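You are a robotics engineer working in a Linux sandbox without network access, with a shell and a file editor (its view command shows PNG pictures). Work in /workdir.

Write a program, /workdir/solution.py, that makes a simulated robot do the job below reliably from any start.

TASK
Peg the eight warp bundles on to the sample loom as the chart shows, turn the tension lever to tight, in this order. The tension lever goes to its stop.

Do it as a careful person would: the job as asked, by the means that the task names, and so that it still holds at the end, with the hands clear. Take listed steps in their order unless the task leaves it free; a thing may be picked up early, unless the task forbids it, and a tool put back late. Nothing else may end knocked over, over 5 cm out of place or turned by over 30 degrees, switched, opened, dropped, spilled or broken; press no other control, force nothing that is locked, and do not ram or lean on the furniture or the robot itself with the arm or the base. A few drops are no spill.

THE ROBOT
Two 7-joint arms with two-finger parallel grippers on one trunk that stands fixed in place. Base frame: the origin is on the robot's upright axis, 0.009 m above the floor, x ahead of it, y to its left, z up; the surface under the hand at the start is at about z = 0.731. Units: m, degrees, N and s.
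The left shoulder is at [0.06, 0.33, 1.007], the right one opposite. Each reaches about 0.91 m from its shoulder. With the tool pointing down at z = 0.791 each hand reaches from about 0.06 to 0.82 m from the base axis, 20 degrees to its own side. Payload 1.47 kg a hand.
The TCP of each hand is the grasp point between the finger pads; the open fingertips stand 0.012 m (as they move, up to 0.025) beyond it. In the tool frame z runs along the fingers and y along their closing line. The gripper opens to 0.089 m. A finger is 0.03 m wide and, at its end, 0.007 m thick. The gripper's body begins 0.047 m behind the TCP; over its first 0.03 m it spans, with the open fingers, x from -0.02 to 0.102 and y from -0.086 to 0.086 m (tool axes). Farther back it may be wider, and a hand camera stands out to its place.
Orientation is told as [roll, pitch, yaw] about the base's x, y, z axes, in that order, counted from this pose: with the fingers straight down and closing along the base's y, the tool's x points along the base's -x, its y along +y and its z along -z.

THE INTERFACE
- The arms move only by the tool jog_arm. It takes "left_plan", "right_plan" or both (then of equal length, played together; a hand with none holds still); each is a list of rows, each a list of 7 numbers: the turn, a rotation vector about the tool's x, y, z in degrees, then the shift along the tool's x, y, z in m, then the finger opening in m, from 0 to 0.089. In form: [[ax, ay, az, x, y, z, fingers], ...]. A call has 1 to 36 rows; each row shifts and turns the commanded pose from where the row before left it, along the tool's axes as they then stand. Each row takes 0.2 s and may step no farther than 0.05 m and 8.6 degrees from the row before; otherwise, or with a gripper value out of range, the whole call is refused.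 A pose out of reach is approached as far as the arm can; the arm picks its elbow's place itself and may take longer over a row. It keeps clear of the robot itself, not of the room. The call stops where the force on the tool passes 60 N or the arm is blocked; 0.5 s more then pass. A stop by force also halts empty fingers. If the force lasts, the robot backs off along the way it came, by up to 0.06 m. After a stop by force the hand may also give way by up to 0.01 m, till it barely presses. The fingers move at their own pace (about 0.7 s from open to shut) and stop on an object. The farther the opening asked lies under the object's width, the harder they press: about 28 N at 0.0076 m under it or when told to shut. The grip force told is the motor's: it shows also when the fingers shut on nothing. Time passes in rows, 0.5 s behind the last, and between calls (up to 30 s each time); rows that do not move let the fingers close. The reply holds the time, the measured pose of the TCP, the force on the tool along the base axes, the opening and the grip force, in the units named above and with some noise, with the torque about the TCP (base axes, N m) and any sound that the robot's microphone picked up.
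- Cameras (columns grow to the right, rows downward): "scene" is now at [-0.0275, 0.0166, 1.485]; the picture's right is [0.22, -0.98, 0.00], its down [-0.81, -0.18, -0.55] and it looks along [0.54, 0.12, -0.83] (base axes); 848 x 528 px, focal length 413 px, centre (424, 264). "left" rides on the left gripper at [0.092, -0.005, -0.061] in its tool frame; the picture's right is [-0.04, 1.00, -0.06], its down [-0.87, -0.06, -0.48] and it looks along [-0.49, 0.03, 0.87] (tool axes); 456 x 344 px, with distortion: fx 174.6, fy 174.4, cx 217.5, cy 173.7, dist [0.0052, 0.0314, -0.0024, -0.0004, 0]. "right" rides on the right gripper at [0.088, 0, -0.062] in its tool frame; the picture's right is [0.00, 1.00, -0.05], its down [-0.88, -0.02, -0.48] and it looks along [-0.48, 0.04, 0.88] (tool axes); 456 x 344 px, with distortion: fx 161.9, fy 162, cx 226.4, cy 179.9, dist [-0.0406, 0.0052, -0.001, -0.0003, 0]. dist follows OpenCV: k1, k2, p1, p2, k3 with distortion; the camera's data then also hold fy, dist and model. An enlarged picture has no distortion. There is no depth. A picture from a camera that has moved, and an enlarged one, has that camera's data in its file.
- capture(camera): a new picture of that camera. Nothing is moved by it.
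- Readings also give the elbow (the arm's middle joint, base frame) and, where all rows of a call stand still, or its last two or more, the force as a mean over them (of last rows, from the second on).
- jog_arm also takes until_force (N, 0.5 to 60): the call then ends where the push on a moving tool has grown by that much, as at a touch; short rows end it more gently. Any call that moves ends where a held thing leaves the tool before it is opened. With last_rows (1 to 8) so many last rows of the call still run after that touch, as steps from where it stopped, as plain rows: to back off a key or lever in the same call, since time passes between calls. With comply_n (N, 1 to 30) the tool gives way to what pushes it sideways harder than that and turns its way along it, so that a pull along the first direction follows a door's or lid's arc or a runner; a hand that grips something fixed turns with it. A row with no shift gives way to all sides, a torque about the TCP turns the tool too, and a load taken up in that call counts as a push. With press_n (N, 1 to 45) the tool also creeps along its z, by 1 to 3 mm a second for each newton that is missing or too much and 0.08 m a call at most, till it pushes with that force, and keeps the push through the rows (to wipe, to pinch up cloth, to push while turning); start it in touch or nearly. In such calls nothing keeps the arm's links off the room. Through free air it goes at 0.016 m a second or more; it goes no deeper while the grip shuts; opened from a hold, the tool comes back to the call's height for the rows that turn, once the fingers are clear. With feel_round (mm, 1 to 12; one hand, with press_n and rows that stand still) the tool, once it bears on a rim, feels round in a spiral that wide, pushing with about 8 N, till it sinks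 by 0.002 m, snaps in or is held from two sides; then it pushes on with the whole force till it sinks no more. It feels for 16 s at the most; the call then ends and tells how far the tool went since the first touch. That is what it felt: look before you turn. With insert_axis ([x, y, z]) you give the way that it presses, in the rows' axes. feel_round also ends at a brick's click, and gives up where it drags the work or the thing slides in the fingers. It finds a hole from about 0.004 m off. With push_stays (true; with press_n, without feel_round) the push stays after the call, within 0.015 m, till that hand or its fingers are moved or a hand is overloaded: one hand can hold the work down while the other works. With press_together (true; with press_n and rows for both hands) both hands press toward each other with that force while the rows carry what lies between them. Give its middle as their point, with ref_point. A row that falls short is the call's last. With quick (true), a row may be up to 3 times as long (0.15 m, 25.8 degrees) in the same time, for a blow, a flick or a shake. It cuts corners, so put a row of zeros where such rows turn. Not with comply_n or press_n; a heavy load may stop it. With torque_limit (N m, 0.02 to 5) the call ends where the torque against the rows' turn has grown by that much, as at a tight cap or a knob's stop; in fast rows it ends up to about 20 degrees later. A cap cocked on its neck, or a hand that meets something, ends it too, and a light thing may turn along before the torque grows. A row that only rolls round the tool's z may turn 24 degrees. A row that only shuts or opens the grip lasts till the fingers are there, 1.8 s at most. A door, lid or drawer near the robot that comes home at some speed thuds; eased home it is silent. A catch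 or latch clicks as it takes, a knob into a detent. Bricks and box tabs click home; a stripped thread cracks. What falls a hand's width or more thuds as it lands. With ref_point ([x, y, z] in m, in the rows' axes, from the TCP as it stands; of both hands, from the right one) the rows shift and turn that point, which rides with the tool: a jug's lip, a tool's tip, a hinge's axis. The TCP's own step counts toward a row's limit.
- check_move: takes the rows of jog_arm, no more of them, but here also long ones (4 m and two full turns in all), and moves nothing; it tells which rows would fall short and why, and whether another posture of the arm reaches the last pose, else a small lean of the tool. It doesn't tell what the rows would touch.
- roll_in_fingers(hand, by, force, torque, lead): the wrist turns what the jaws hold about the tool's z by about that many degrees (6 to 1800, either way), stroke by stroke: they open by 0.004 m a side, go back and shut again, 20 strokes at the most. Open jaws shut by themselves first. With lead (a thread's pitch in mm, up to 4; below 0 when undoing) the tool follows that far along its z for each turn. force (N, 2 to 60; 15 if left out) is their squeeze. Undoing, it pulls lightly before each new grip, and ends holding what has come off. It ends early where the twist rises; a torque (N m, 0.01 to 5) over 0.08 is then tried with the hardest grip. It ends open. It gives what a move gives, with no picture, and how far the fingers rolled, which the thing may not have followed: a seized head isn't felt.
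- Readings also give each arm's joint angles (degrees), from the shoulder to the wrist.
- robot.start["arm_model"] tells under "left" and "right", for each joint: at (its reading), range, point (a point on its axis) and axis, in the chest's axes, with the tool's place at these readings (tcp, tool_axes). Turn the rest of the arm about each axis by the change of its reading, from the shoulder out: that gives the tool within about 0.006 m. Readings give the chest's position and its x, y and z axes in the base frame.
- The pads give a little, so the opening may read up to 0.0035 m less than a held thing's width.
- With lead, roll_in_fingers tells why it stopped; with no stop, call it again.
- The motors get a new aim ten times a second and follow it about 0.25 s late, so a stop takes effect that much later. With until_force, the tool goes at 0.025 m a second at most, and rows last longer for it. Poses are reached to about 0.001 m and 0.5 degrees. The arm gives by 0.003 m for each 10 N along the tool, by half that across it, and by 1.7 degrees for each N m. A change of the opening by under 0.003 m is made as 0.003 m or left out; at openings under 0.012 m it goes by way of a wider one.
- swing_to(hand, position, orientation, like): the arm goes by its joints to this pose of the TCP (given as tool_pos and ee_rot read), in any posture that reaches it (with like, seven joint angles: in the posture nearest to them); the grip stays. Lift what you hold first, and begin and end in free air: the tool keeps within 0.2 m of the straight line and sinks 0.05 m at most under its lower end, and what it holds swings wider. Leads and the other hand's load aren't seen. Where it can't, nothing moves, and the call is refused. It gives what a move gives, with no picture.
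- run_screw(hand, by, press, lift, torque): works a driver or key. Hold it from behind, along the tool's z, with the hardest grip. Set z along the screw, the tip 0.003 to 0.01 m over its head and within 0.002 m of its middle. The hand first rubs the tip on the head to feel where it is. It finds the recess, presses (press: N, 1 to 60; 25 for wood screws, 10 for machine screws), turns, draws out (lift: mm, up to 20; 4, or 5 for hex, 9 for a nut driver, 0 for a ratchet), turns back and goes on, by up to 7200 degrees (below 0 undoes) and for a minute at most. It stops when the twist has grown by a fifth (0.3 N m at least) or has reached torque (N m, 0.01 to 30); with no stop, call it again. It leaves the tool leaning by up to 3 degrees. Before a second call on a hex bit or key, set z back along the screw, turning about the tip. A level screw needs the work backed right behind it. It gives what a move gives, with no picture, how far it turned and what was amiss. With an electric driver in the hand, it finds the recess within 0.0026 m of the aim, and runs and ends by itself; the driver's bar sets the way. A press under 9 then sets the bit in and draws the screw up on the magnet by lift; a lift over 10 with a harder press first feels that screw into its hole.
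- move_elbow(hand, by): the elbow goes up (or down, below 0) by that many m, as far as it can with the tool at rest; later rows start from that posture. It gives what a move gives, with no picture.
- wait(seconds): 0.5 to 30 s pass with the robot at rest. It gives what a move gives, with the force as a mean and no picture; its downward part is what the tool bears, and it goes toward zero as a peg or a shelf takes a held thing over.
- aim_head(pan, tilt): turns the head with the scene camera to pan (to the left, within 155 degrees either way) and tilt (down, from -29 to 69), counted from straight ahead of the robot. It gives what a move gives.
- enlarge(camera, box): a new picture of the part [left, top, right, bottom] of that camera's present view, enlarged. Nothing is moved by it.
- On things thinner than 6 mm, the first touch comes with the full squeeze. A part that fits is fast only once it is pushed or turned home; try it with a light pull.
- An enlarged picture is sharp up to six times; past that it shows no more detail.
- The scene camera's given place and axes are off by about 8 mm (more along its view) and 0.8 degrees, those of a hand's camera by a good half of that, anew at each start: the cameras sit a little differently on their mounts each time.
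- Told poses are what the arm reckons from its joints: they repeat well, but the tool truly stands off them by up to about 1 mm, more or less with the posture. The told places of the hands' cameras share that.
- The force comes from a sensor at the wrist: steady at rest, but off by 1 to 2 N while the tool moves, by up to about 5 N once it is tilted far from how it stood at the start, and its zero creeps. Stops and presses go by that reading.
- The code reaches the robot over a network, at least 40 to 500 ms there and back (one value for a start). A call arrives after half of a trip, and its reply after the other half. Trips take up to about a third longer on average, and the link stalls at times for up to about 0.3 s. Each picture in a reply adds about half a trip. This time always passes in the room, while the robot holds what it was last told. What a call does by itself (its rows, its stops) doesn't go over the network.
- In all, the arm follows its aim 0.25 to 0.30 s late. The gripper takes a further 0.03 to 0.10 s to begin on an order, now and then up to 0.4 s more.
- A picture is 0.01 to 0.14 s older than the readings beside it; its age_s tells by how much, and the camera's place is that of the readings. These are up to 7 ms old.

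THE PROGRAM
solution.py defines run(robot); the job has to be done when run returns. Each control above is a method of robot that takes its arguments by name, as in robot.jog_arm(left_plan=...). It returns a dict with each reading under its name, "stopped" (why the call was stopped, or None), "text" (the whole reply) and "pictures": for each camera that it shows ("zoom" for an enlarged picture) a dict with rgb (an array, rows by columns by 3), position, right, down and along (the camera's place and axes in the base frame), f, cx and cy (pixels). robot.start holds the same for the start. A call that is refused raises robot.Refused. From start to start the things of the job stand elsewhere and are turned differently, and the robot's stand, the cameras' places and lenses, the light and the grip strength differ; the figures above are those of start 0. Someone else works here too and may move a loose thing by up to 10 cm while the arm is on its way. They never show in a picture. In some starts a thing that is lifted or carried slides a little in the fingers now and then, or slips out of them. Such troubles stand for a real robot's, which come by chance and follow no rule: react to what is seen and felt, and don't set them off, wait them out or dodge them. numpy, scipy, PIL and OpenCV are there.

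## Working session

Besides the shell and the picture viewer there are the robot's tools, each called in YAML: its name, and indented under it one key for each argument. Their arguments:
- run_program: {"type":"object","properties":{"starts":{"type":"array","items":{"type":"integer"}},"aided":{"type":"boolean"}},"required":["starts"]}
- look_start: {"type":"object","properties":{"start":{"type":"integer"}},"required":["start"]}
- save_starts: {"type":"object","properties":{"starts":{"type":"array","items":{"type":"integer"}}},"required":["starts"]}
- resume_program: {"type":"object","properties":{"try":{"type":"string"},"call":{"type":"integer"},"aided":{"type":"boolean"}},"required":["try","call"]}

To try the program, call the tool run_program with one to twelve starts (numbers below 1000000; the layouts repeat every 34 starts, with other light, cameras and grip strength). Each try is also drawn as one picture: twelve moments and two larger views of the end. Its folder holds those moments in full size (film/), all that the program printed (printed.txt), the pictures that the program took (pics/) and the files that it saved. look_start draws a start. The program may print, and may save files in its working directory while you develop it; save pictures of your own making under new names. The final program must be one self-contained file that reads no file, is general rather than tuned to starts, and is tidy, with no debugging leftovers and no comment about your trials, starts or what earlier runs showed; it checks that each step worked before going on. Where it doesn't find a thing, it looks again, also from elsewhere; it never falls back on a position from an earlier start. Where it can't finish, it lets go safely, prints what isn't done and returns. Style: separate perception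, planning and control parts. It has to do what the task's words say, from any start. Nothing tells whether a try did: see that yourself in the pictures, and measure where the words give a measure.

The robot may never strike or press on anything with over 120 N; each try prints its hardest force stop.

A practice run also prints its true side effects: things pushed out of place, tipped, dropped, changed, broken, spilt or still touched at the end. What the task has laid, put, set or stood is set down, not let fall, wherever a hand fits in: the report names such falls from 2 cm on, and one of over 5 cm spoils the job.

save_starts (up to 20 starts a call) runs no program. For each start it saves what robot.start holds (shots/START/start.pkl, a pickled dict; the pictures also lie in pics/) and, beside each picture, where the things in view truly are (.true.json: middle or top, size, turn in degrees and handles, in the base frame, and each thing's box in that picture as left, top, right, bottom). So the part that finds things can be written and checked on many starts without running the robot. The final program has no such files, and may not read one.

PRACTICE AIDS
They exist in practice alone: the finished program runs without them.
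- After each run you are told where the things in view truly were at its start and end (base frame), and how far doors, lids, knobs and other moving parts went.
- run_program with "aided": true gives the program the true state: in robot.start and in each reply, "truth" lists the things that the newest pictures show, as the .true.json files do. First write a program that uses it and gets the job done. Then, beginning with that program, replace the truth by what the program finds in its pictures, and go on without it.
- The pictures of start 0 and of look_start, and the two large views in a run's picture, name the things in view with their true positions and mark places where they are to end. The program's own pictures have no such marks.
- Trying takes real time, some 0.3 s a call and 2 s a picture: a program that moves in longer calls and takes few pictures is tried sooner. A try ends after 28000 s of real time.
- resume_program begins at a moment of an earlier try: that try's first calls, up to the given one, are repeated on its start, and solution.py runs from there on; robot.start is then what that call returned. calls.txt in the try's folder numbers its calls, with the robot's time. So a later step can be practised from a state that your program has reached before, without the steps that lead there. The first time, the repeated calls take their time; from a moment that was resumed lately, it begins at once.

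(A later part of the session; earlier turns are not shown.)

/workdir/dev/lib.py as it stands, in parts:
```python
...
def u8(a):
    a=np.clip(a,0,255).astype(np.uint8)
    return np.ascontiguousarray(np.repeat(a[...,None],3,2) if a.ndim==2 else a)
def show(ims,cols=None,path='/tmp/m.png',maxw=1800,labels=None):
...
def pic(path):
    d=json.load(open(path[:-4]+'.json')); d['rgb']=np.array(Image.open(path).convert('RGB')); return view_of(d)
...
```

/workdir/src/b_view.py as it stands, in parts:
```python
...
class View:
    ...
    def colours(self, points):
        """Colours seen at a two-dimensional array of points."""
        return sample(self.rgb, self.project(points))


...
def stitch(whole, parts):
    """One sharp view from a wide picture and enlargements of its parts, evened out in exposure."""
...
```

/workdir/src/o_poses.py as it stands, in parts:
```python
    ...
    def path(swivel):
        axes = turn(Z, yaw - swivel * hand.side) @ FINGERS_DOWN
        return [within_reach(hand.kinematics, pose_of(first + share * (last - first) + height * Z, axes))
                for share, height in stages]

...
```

run_program:
  starts: [24,25,26,27,28,29,30,31,32,33]

```text
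start 24: the program ran to its end; ended at 1678 s after 868 calls; force stops 0; side effects: none; picture: runs/034_start24/film.png
truly, at the start (base frame, m): warp bundle middle [0.523, 0.287, 0.747]; warp peg middle [0.407, 0.303, 0.747], turned -174.0 degrees; warp peg middle [0.639, 0.3, 0.741], turned 115.0 degrees; warp bundle middle [0.544, -0.287, 0.748]; warp peg middle [0.467, -0.237, 0.747], turned 85.0 degrees; warp peg middle [0.626, -0.254, 0.741], turned -136.0 degrees; warp bundle middle [0.512, 0.376, 0.746]; warp peg middle [0.394, 0.379, 0.747], turned 26.0 degrees; warp peg middle [0.622, 0.388, 0.741], turned -173.0 degrees; warp bundle middle [0.532, -0.311, 0.748]; warp peg middle [0.425, -0.282, 0.747], turned -165.0 degrees; warp peg middle [0.646, -0.298, 0.741], turned -93.0 degrees; warp bundle middle [0.48, 0.19, 0.736]; warp peg middle [0.385, 0.221, 0.743], turned 136.0 degrees; warp peg middle [0.597, 0.183, 0.741], turned 15.0 degrees; warp bundle middle [0.483, -0.426, 0.741]
truly, at the end (base frame, m): warp bundle middle [0.461, 0.109, 0.811]; warp peg middle [0.58, 0.11, 0.819], turned 107.0 degrees; warp peg middle [0.341, 0.108, 0.819], turned -23.0 degrees; warp bundle middle [0.461, 0.079, 0.81]; warp peg middle [0.342, 0.078, 0.818], turned 80.0 degrees; warp peg middle [0.581, 0.08, 0.818], turned 165.0 degrees; warp bundle middle [0.461, 0.049, 0.811]; warp peg middle [0.581, 0.05, 0.819], turned 34.0 degrees; warp peg middle [0.342, 0.048, 0.819], turned -8.0 degrees; warp bundle middle [0.462, 0.019, 0.811]; warp peg middle [0.342, 0.018, 0.819], turned 77.0 degrees; warp peg middle [0.581, 0.02, 0.82], turned 43.0 degrees; warp bundle middle [0.462, -0.011, 0.812]; warp peg middle [0.582, -0.01, 0.819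], turned 13.0 degrees; warp peg middle [0.343, -0.012, 0.819], turned 84.0 degrees; warp bundle middle [0.462, -0.041, 0.81]
All bundles are pegged on as the chart shows, and the lever is at tight.

start 25: the program ran to its end; ended at 1766 s after 978 calls; force stops 0; side effects: none; picture: runs/034_start25/film.png
truly, at the start (base frame, m): warp bundle middle [0.502, 0.328, 0.762]; warp peg middle [0.385, 0.309, 0.763], turned 96.0 degrees; warp peg middle [0.608, 0.328, 0.757], turned 12.0 degrees; warp bundle middle [0.468, -0.342, 0.762]; warp peg middle [0.354, -0.321, 0.757], turned -93.0 degrees; warp peg middle [0.582, -0.365, 0.763], turned 171.0 degrees; warp bundle middle [0.517, 0.463, 0.757]; warp peg middle [0.564, 0.531, 0.757], turned 79.0 degrees; warp peg middle [0.479, 0.418, 0.763], turned -14.0 degrees; warp bundle middle [0.673, -0.071, 0.752]; warp peg middle [0.658, -0.127, 0.757], turned -119.0 degrees; warp peg middle [0.687, -0.023, 0.757], turned 11.0 degrees; warp bundle middle [0.48, 0.23, 0.752]; warp peg middle [0.411, 0.258, 0.757], turned 87.0 degrees; warp peg middle [0.586, 0.246, 0.757], turned -78.0 degrees; warp bundle middle [0.565, -0.369, 0.759]
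truly, at the end (base frame, m): warp bundle middle [0.472, 0.154, 0.826]; warp peg middle [0.591, 0.167, 0.834], turned 85.0 degrees; warp peg middle [0.353, 0.142, 0.834], turned 163.0 degrees; warp bundle middle [0.475, 0.125, 0.826]; warp peg middle [0.594, 0.137, 0.834], turned 169.0 degrees; warp peg middle [0.356, 0.112, 0.834], turned -36.0 degrees; warp bundle middle [0.478, 0.095, 0.826]; warp peg middle [0.597, 0.107, 0.834], turned -115.0 degrees; warp peg middle [0.359, 0.082, 0.834], turned -161.0 degrees; warp bundle middle [0.481, 0.065, 0.826]; warp peg middle [0.362, 0.052, 0.834], turned 171.0 degrees; warp peg middle [0.6, 0.077, 0.834], turned 52.0 degrees; warp bundle middle [0.484, 0.035, 0.827]; warp peg middle [0.603, 0.048, 0.835], turned 154.0 degrees; warp peg middle [0.366, 0.023, 0.835], turned 48.0 degrees; warp bundle middle [0.488, 0.005, 0.826]
All bundles are pegged on as the chart shows, and the lever is at tight.

start 26: the program ran to its end; ended at 1963 s after 1057 calls; force stops 0; side effects: none; picture: runs/034_start26/film.png
truly, at the start (base frame, m): warp bundle middle [0.598, 0.409, 0.737]; warp peg middle [0.625, 0.392, 0.741], turned -53.0 degrees; warp peg middle [0.643, 0.361, 0.738], turned 99.0 degrees; warp bundle middle [0.493, -0.244, 0.738]; warp peg middle [0.452, -0.261, 0.739], turned -53.0 degrees; warp peg middle [0.472, -0.318, 0.738], turned -124.0 degrees; warp bundle middle [0.683, 0.492, 0.743]; warp peg middle [0.756, 0.495, 0.738], turned -166.0 degrees; warp peg middle [0.689, 0.434, 0.744], turned -9.0 degrees; warp bundle middle [0.586, -0.05, 0.737]; warp peg middle [0.595, 0.006, 0.743], turned -64.0 degrees; warp peg middle [0.646, -0.024, 0.738], turned 43.0 degrees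; warp bundle middle [0.591, 0.353, 0.733]; warp peg middle [0.47, 0.368, 0.738], turned -91.0 degrees; warp peg middle [0.708, 0.343, 0.738], turned -77.0 degrees; warp bundle middle [0.587, -0.244, 0.738]
truly, at the end (base frame, m): warp bundle middle [0.577, 0.279, 0.807]; warp peg middle [0.458, 0.29, 0.815], turned 95.0 degrees; warp peg middle [0.696, 0.267, 0.815], turned -166.0 degrees; warp bundle middle [0.574, 0.249, 0.807]; warp peg middle [0.693, 0.237, 0.815], turned -139.0 degrees; warp peg middle [0.455, 0.261, 0.815], turned 69.0 degrees; warp bundle middle [0.571, 0.219, 0.806]; warp peg middle [0.452, 0.231, 0.815], turned 23.0 degrees; warp peg middle [0.69, 0.207, 0.815], turned 41.0 degrees; warp bundle middle [0.568, 0.189, 0.807]; warp peg middle [0.687, 0.178, 0.815], turned 117.0 degrees; warp peg middle [0.449, 0.201, 0.816], turned -156.0 degrees; warp bundle middle [0.565, 0.159, 0.807]; warp peg middle [0.684, 0.148, 0.816], turned 41.0 degrees; warp peg middle [0.446, 0.171, 0.815], turned -10.0 degrees; warp bundle middle [0.562, 0.13, 0.807]
All bundles are pegged on as the chart shows, and the lever is at tight.

start 27: the program ran to its end; ended at 1812 s after 1077 calls; force stops 0; side effects: none; picture: runs/034_start27/film.png
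truly, at the start (base frame, m): warp bundle middle [0.543, 0.319, 0.749]; warp peg middle [0.45, 0.316, 0.75], turned 98.0 degrees; warp peg middle [0.641, 0.303, 0.744], turned -5.0 degrees; warp bundle middle [0.379, -0.437, 0.746]; warp peg middle [0.341, -0.33, 0.75], turned 115.0 degrees; warp peg middle [0.376, -0.549, 0.744], turned 24.0 degrees; warp bundle middle [0.557, 0.348, 0.75]; warp peg middle [0.478, 0.384, 0.75], turned 54.0 degrees; warp peg middle [0.666, 0.332, 0.744], turned -23.0 degrees; warp bundle middle [0.495, -0.304, 0.75]; warp peg middle [0.412, -0.309, 0.75], turned 153.0 degrees; warp peg middle [0.595, -0.332, 0.744], turned 60.0 degrees; warp bundle middle [0.518, 0.461, 0.739]; warp peg middle [0.46, 0.488, 0.744], turned 23.0 degrees; warp peg middle [0.614, 0.484, 0.744], turned 109.0 degrees; warp bundle middle [0.41, -0.444, 0.743]
truly, at the end (base frame, m): warp bundle middle [0.465, 0.1, 0.813]; warp peg middle [0.584, 0.088, 0.821], turned 131.0 degrees; warp peg middle [0.346, 0.113, 0.821], turned 118.0 degrees; warp bundle middle [0.462, 0.071, 0.813]; warp peg middle [0.581, 0.058, 0.821], turned 165.0 degrees; warp peg middle [0.343, 0.083, 0.822], turned -110.0 degrees; warp bundle middle [0.459, 0.041, 0.813]; warp peg middle [0.578, 0.028, 0.821], turned -28.0 degrees; warp peg middle [0.34, 0.053, 0.821], turned -98.0 degrees; warp bundle middle [0.456, 0.011, 0.813]; warp peg middle [0.337, 0.023, 0.821], turned -64.0 degrees; warp peg middle [0.575, -0.002, 0.821], turned -112.0 degrees; warp bundle middle [0.453, -0.019, 0.812]; warp peg middle [0.571, -0.032, 0.821], turned 130.0 degrees; warp peg middle [0.334, -0.006, 0.821], turned -83.0 degrees; warp bundle middle [0.449, -0.049, 0.813]
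All bundles are pegged on as the chart shows, and the lever is at tight.

start 28: the program ran to its end; ended at 2231 s after 1103 calls; force stops 0; side effects: none; picture: runs/034_start28/film.png
truly, at the start (base frame, m): warp bundle middle [0.408, 0.558, 0.744]; warp peg middle [0.435, 0.565, 0.749], turned -46.0 degrees; warp peg middle [0.439, 0.518, 0.751], turned 51.0 degrees; warp bundle middle [0.43, -0.222, 0.749]; warp peg middle [0.486, -0.127, 0.749], turned 52.0 degrees; warp peg middle [0.37, -0.269, 0.755], turned 9.0 degrees; warp bundle middle [0.413, 0.345, 0.754]; warp peg middle [0.329, 0.421, 0.749], turned -154.0 degrees; warp peg middle [0.497, 0.265, 0.749], turned -166.0 degrees; warp bundle middle [0.342, -0.394, 0.749]; warp peg middle [0.349, -0.413, 0.749], turned 27.0 degrees; warp peg middle [0.387, -0.363, 0.754], turned -157.0 degrees; warp bundle middle [0.51, 0.252, 0.744]; warp peg middle [0.414, 0.251, 0.749], turned -125.0 degrees; warp peg middle [0.61, 0.209, 0.749], turned -93.0 degrees; warp bundle middle [0.358, -0.366, 0.747]
truly, at the end (base frame, m): warp bundle middle [0.477, 0.169, 0.818]; warp peg middle [0.358, 0.183, 0.827], turned -171.0 degrees; warp peg middle [0.596, 0.154, 0.826], turned 174.0 degrees; warp bundle middle [0.473, 0.139, 0.817]; warp peg middle [0.592, 0.124, 0.826], turned 159.0 degrees; warp peg middle [0.355, 0.153, 0.826], turned -113.0 degrees; warp bundle middle [0.47, 0.109, 0.818]; warp peg middle [0.589, 0.095, 0.827], turned -50.0 degrees; warp peg middle [0.351, 0.123, 0.826], turned -59.0 degrees; warp bundle middle [0.466, 0.079, 0.818]; warp peg middle [0.348, 0.094, 0.826], turned -141.0 degrees; warp peg middle [0.585, 0.065, 0.825], turned -171.0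 degrees; warp bundle middle [0.463, 0.049, 0.818]; warp peg middle [0.581, 0.035, 0.827], turned 16.0 degrees; warp peg middle [0.344, 0.064, 0.826], turned 155.0 degrees; warp bundle middle [0.459, 0.02, 0.818]
All bundles are pegged on as the chart shows, and the lever is at tight.

start 29: the program ran to its end; ended at 1902 s after 1235 calls; force stops 0; side effects: none; picture: runs/034_start29/film.png
truly, at the start (base frame, m): warp bundle middle [0.463, 0.4, 0.764]; warp peg middle [0.378, 0.462, 0.758], turned -143.0 degrees; warp peg middle [0.506, 0.332, 0.764], turned -149.0 degrees; warp bundle middle [0.459, -0.265, 0.758]; warp peg middle [0.501, -0.152, 0.763], turned 36.0 degrees; warp peg middle [0.419, -0.38, 0.758], turned 146.0 degrees; warp bundle middle [0.701, 0.214, 0.753]; warp peg middle [0.619, 0.267, 0.758], turned -160.0 degrees; warp peg middle [0.746, 0.114, 0.758], turned -15.0 degrees; warp bundle middle [0.607, -0.266, 0.765]; warp peg middle [0.524, -0.25, 0.764], turned 110.0 degrees; warp peg middle [0.706, -0.241, 0.758], turned -106.0 degrees; warp bundle middle [0.514, 0.629, 0.753]; warp peg middle [0.512, 0.592, 0.758], turned -11.0 degrees; warp peg middle [0.567, 0.594, 0.758], turned -120.0 degrees; warp bundle middle [0.584, -0.373, 0.756]
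truly, at the end (base frame, m): warp bundle middle [0.543, 0.179, 0.826]; warp peg middle [0.424, 0.184, 0.835], turned -78.0 degrees; warp peg middle [0.663, 0.175, 0.835], turned 88.0 degrees; warp bundle middle [0.542, 0.149, 0.826]; warp peg middle [0.662, 0.145, 0.835], turned 165.0 degrees; warp peg middle [0.423, 0.154, 0.835], turned -17.0 degrees; warp bundle middle [0.541, 0.12, 0.826]; warp peg middle [0.661, 0.115, 0.835], turned -105.0 degrees; warp bundle middle [0.54, 0.089, 0.827]; warp peg middle [0.659, 0.085, 0.835], turned -76.0 degrees; warp bundle middle [0.539, 0.06, 0.826]; warp peg middle [0.658, 0.055, 0.835], turned -174.0 degrees; warp peg middle [0.419, 0.064, 0.835], turned -48.0 degrees; warp bundle middle [0.538, 0.029, 0.828]; warp peg middle [0.418, 0.034, 0.835], turned -107.0 degrees; warp peg middle [0.657, 0.025, 0.835], turned 104.0 degrees
Setback: the hands hold pegs of two bundles.
All bundles are pegged on as the chart shows, and the lever is at tight.

start 30: the program ran to its end; ended at 2150 s after 1065 calls; force stops 0; side effects: none; picture: runs/034_start30/film.png
truly, at the start (base frame, m): warp bundle middle [0.419, 0.497, 0.75]; warp peg middle [0.422, 0.551, 0.754], turned 110.0 degrees; warp peg middle [0.395, 0.456, 0.754], turned -8.0 degrees; warp bundle middle [0.579, -0.355, 0.743]; warp peg middle [0.626, -0.346, 0.748], turned 37.0 degrees; warp peg middle [0.522, -0.37, 0.748], turned -67.0 degrees; warp bundle middle [0.362, 0.485, 0.75]; warp peg middle [0.374, 0.422, 0.754], turned -134.0 degrees; warp bundle middle [0.521, -0.113, 0.753]; warp peg middle [0.438, -0.089, 0.754], turned 22.0 degrees; warp peg middle [0.614, -0.129, 0.748], turned 18.0 degrees; warp bundle middle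 [0.436, 0.429, 0.747]; warp peg middle [0.379, 0.345, 0.748], turned -106.0 degrees; warp peg middle [0.478, 0.474, 0.754], turned -49.0 degrees; warp bundle middle [0.378, -0.225, 0.753]; warp peg middle [0.29, -0.16, 0.748], turned 157.0 degrees
truly, at the end (base frame, m): warp bundle middle [0.423, 0.277, 0.817]; warp peg middle [0.304, 0.268, 0.825], turned -77.0 degrees; warp peg middle [0.542, 0.285, 0.825], turned 80.0 degrees; warp bundle middle [0.425, 0.247, 0.817]; warp peg middle [0.544, 0.255, 0.825], turned -97.0 degrees; warp peg middle [0.306, 0.238, 0.825], turned -133.0 degrees; warp bundle middle [0.427, 0.217, 0.817]; warp peg middle [0.308, 0.208, 0.825], turned -9.0 degrees; warp peg middle [0.546, 0.225, 0.825], turned -179.0 degrees; warp bundle middle [0.429, 0.187, 0.817]; warp peg middle [0.31, 0.179, 0.825], turned -39.0 degrees; warp peg middle [0.549, 0.195, 0.825], turned 4.0 degrees; warp bundle middle [0.431, 0.157, 0.817]; warp peg middle [0.551, 0.165, 0.825], turned 177.0 degrees; warp peg middle [0.312, 0.149, 0.825], turned -99.0 degrees; warp bundle middle [0.433, 0.127, 0.816]
Setback: the bundle slipped as it was lifted.
All bundles are pegged on as the chart shows, and the lever is at tight.

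start 31: the program ran to its end; ended at 1825 s after 965 calls; force stops 0; side effects: none; picture: runs/034_start31/film.png
truly, at the start (base frame, m): warp bundle middle [0.552, 0.37, 0.75]; warp peg middle [0.553, 0.278, 0.756], turned -112.0 degrees; warp peg middle [0.571, 0.478, 0.75], turned 145.0 degrees; warp bundle middle [0.405, -0.365, 0.754]; warp peg middle [0.518, -0.34, 0.756], turned -88.0 degrees; warp peg middle [0.3, -0.361, 0.75], turned 154.0 degrees; warp bundle middle [0.602, 0.363, 0.757]; warp peg middle [0.49, 0.393, 0.756], turned -85.0 degrees; warp peg middle [0.696, 0.325, 0.75], turned -148.0 degrees; warp bundle middle [0.478, -0.503, 0.745]; warp peg middle [0.575, -0.525, 0.75], turned -128.0 degrees; warp peg middle [0.366, -0.488, 0.75], turned -44.0 degrees; warp bundle middle [0.594, 0.248, 0.749]; warp peg middle [0.626, 0.144, 0.75], turned 86.0 degrees; warp peg middle [0.625, 0.357, 0.756], turned -23.0 degrees; warp bundle middle [0.524, -0.332, 0.755]
truly, at the end (base frame, m): warp bundle middle [0.507, 0.093, 0.819]; warp peg middle [0.388, 0.107, 0.827], turned -18.0 degrees; warp peg middle [0.626, 0.08, 0.826], turned -123.0 degrees; warp bundle middle [0.503, 0.064, 0.819]; warp peg middle [0.385, 0.077, 0.827], turned -109.0 degrees; warp peg middle [0.622, 0.05, 0.827], turned 158.0 degrees; warp bundle middle [0.5, 0.034, 0.819]; warp peg middle [0.619, 0.02, 0.827], turned -140.0 degrees; warp peg middle [0.381, 0.047, 0.827], turned -145.0 degrees; warp bundle middle [0.497, 0.004, 0.819]; warp peg middle [0.616, -0.01, 0.826], turned -50.0 degrees; warp peg middle [0.378, 0.017, 0.827], turned -114.0 degrees; warp bundle middle [0.493, -0.026, 0.819]; warp peg middle [0.612, -0.039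, 0.827], turned 39.0 degrees; warp peg middle [0.374, -0.012, 0.827], turned 128.0 degrees; warp bundle middle [0.49, -0.056, 0.818]
All bundles are pegged on as the chart shows, and the lever is at tight.

start 32: the program ran to its end; ended at 2143 s after 976 calls; force stops 0; side effects: none; picture: runs/034_start32/film.png
truly, at the start (base frame, m): warp bundle middle [0.469, 0.39, 0.746]; warp peg middle [0.51, 0.301, 0.742], turned 13.0 degrees; warp peg middle [0.454, 0.448, 0.748], turned -1.0 degrees; warp bundle middle [0.496, -0.192, 0.752]; warp peg middle [0.393, -0.165, 0.748], turned 7.0 degrees; warp peg middle [0.595, -0.167, 0.742], turned -80.0 degrees; warp bundle middle [0.349, 0.558, 0.739]; warp peg middle [0.282, 0.592, 0.742], turned 162.0 degrees; warp peg middle [0.355, 0.618, 0.742], turned 97.0 degrees; warp bundle middle [0.493, -0.209, 0.75]; warp peg middle [0.433, -0.183, 0.748], turned 29.0 degrees; warp peg middle [0.589, -0.233, 0.742], turned -2.0 degrees; warp bundle middle [0.466, 0.344, 0.747]; warp peg middle [0.374, 0.306, 0.742], turned 134.0 degrees; warp peg middle [0.567, 0.382, 0.742], turned -7.0 degrees; warp bundle middle [0.46, -0.091, 0.743]
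truly, at the end (base frame, m): warp bundle middle [0.415, 0.205, 0.811]; warp peg middle [0.295, 0.199, 0.82], turned 138.0 degrees; warp peg middle [0.534, 0.21, 0.82], turned 49.0 degrees; warp bundle middle [0.416, 0.175, 0.811]; warp peg middle [0.296, 0.169, 0.82], turned 77.0 degrees; warp peg middle [0.535, 0.18, 0.82], turned 47.0 degrees; warp bundle middle [0.417, 0.145, 0.812]; warp peg middle [0.537, 0.15, 0.82], turned 4.0 degrees; warp peg middle [0.298, 0.139, 0.82], turned -72.0 degrees; warp bundle middle [0.418, 0.115, 0.812]; warp peg middle [0.299, 0.109, 0.821], turned -162.0 degrees; warp peg middle [0.538, 0.12, 0.819], turned -102.0 degrees; warp bundle middle [0.42, 0.085, 0.811]; warp peg middle [0.3, 0.079, 0.82], turned 78.0 degrees; warp peg middle [0.539, 0.09, 0.82], turned -62.0 degrees; warp bundle middle [0.421, 0.055, 0.812]
All bundles are pegged on as the chart shows, and the lever is at tight.

start 33: the program ran to its end; ended at 2183 s after 1297 calls; force stops 0; side effects: none; picture: runs/034_start33/film.png
truly, at the start (base frame, m): warp bundle middle [0.489, 0.534, 0.748]; warp peg middle [0.376, 0.543, 0.749], turned 87.0 degrees; warp peg middle [0.587, 0.49, 0.743], turned 174.0 degrees; warp bundle middle [0.484, 0.079, 0.738]; warp peg middle [0.378, 0.055, 0.743], turned 73.0 degrees; warp peg middle [0.589, 0.103, 0.743], turned 122.0 degrees; warp bundle middle [0.381, 0.434, 0.745]; warp peg middle [0.321, 0.451, 0.743], turned 22.0 degrees; warp peg middle [0.439, 0.441, 0.743], turned 98.0 degrees; warp bundle middle [0.342, -0.096, 0.752]; warp peg middle [0.248, -0.061, 0.743], turned -29.0 degrees; warp peg middle [0.426, -0.151, 0.749], turned -90.0 degrees; warp bundle middle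 [0.357, 0.71, 0.741]; warp peg middle [0.299, 0.754, 0.743], turned -99.0 degrees; warp peg middle [0.356, 0.659, 0.749], turned 168.0 degrees; warp bundle middle [0.445, -0.16, 0.741]
truly, at the end (base frame, m): warp bundle middle [0.425, 0.379, 0.811]; warp peg middle [0.544, 0.376, 0.82], turned -47.0 degrees; warp peg middle [0.305, 0.382, 0.819], turned 164.0 degrees; warp bundle middle [0.424, 0.349, 0.811]; warp peg middle [0.544, 0.346, 0.82], turned 103.0 degrees; warp peg middle [0.305, 0.352, 0.819], turned -163.0 degrees; warp bundle middle [0.424, 0.319, 0.811]; warp peg middle [0.543, 0.316, 0.819], turned 67.0 degrees; warp peg middle [0.304, 0.322, 0.82], turned -72.0 degrees; warp bundle middle [0.423, 0.289, 0.811]; warp peg middle [0.542, 0.286, 0.82], turned 75.0 degrees; warp peg middle [0.303, 0.292, 0.82], turned -80.0 degrees; warp bundle middle [0.422, 0.259, 0.811]; warp peg middle [0.303, 0.262, 0.82], turned -139.0 degrees; warp peg middle [0.542, 0.256, 0.82], turned 108.0 degrees; warp bundle middle [0.421, 0.229, 0.812]
Setback: the fingers did not get hold.
Setback: the fingers did not get hold.
Setback: the fingers did not get hold.
Setback: the pegs did not go into their holes.
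Setback: the bundle slipped as it was lifted.
All bundles are pegged on as the chart shows, and the lever is at tight.
```

```bash
cd /workdir; ls runs/034_start24 runs/034_start24/film; ls runs/034_start24/pics/*.png | head -30;  ls runs/034_start24/pics/*.png | tail -12; head -30 runs/034_start24/calls.txt | cut -c1-160; grep -il thud runs/034_*/calls.txt
```

```text
runs/034_start24:
calls.txt
film
film.png
pics
printed.txt
solution.py

runs/034_start24/film:
00_0s.png
01_41s.png
02_119s.png
03_176s.png
04_247s.png
05_382s.png
06_592s.png
07_829s.png
08_1088s.png
09_1283s.png
10_1507s.png
11_1678s.png
runs/034_start24/pics/000_left.png
runs/034_start24/pics/000_right.png
runs/034_start24/pics/000_scene.png
runs/034_start24/pics/004_zoom.png
runs/034_start24/pics/006_zoom.png
runs/034_start24/pics/008_zoom.png
runs/034_start24/pics/011_zoom.png
runs/034_start24/pics/013_zoom.png
runs/034_start24/pics/015_zoom.png
runs/034_start24/pics/018_zoom.png
runs/034_start24/pics/022_zoom.png
runs/034_start24/pics/025_zoom.png
runs/034_start24/pics/027_zoom.png
runs/034_start24/pics/030_zoom.png
runs/034_start24/pics/032_zoom.png
runs/034_start24/pics/035_zoom.png
runs/034_start24/pics/036_zoom.png
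runs/034_start24/pics/041_zoom.png
runs/034_start24/pics/042_zoom.png
runs/034_start24/pics/043_zoom.png
runs/034_start24/pics/044_zoom.png
runs/034_start24/pics/045_zoom.png
runs/034_start24/pics/050_zoom.png
runs/034_start24/pics/051_zoom.png
runs/034_start24/pics/052_zoom.png
runs/034_start24/pics/053_zoom.png
runs/034_start24/pics/054_zoom.png
runs/034_start24/pics/060_zoom.png
runs/034_start24/pics/081_zoom.png
runs/034_start24/pics/082_zoom.png
runs/034_start24/pics/832_zoom.png
runs/034_start24/pics/836_zoom.png
runs/034_start24/pics/837_zoom.png
runs/034_start24/pics/863_zoom.png
runs/034_start24/pics/864_zoom.png
runs/034_start24/pics/869_zoom.png
runs/034_start24/pics/915_zoom.png
runs/034_start24/pics/919_zoom.png
runs/034_start24/pics/920_zoom.png
runs/034_start24/pics/921_zoom.png
runs/034_start24/pics/922_zoom.png
runs/034_start24/pics/923_zoom.png
1 2.0 s swing_to
2 8.4 s swing_to
3 8.7 s enlarge
4 10.5 s swing_to
5 10.8 s enlarge
6 13.0 s swing_to
7 13.3 s enlarge
8 16.0 s swing_to
9 16.3 s enlarge
10 18.6 s swing_to
11 18.9 s enlarge
12 20.9 s swing_to
13 21.2 s enlarge
14 25.0 s swing_to
15 25.3 s enlarge
16 28.9 s swing_to
17 31.7 s swing_to
18 32.0 s enlarge
19 35.5 s swing_to
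20 35.8 s enlarge
21 38.2 s swing_to
22 38.5 s enlarge
23 41.4 s swing_to
24 41.7 s enlarge
25 45.5 s swing_to
26 45.8 s enlarge
27 48.4 s swing_to
28 48.6 s enlarge
29 49.1 s enlarge
30 51.6 s swing_to
```

View /workdir/runs/034_start33/film.png

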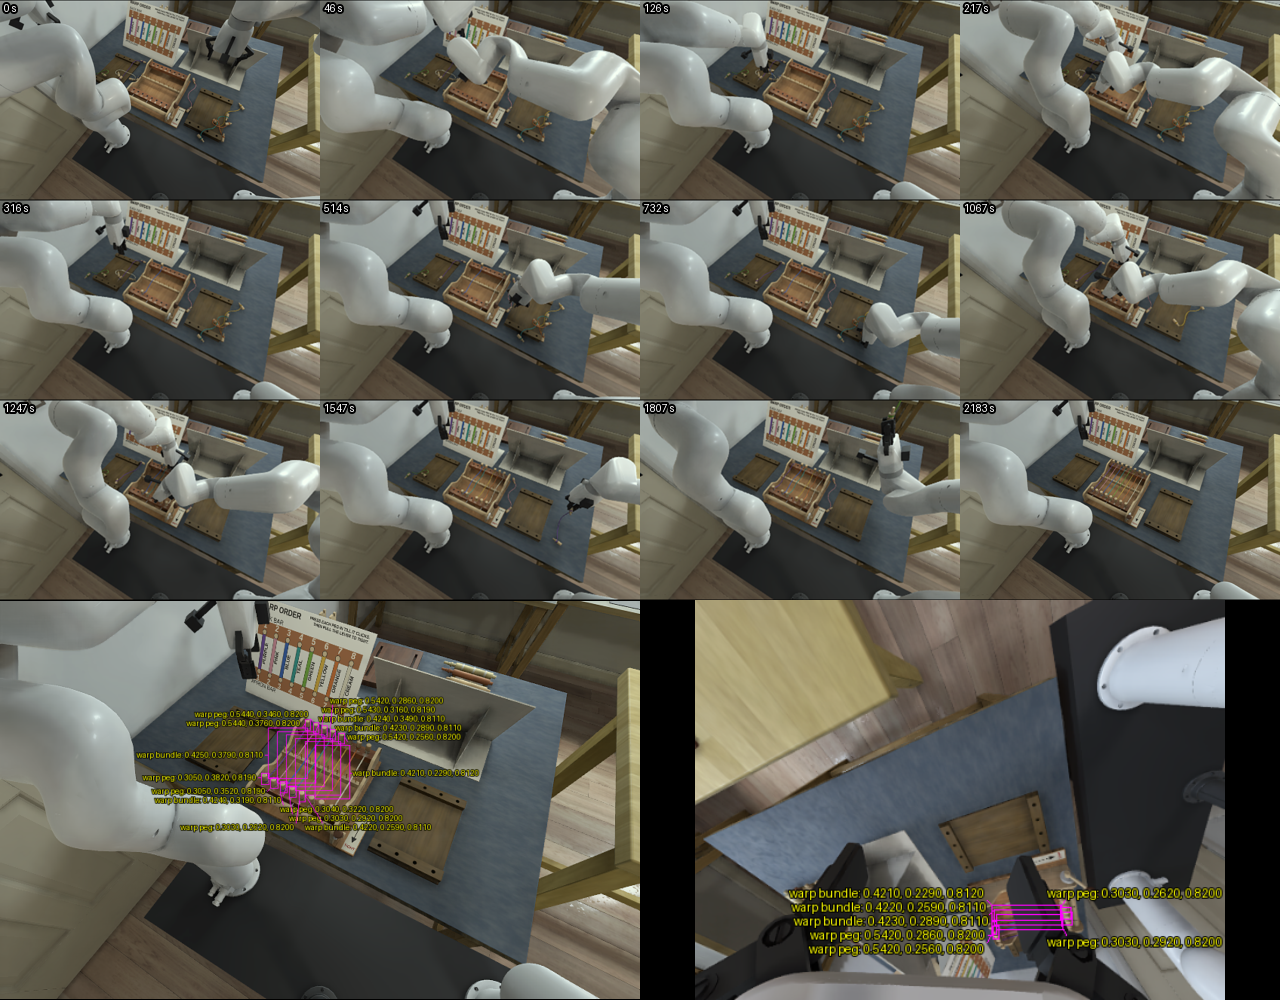

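```bash
cd /workdir; cat > dev/final.py <<'E'
import sys,glob; sys.path.insert(0,'/workdir/dev')
from lib import *
C={24:(.462,.004),25:(.483,.05),26:(.566,.174),27:(.454,-.004),28:(.464,.064),29:(.54,.075),30:(.43,.172),31:(.495,-.011),32:(.419,.1),33:(.422,.274)}
def row(s):
    fs=sorted(glob.glob(f'runs/034_start{s}/pics/*_zoom.png'),key=lambda f:int(os.path.basename(f).split('_')[0]))
    n=[int(os.path.basename(f).split('_')[0]) for f in fs]
    k=next(i for i in range(len(n)) if n[i+4]==n[i]+4)
    chart=np.array(Image.open(fs[k-1]).convert('RGB')); lever=np.array(Image.open(fs[-6]).convert('RGB'))
    v=stitch(pic(fs[-5]),[pic(f) for f in fs[-4:]])
    a=np.arange(.17,-.17,-.0007); P=np.stack(np.broadcast_arrays(C[s][0]+a[:,None],C[s][1]+a[None,:],0.815),-1)
    top=u8(v.colours(P)*1.25)
    f=lambda i:cv2.resize(i,(int(i.shape[1]*486/max(i.shape)),int(i.shape[0]*486/max(i.shape))))
    return [f(chart),top,f(lever)]
for j,ss in enumerate(([24,25,26],[27,28,29],[30,31],[32,33])):
    show([i for s in ss for i in row(s)],3,path=f'/tmp/f{j}.png',labels=[s for s in ss for _ in range(3)])
E
python3 -B dev/final.py; ls /tmp/f?.png
```

```text
/tmp/f0.png
/tmp/f1.png
/tmp/f2.png
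/tmp/f3.png
```

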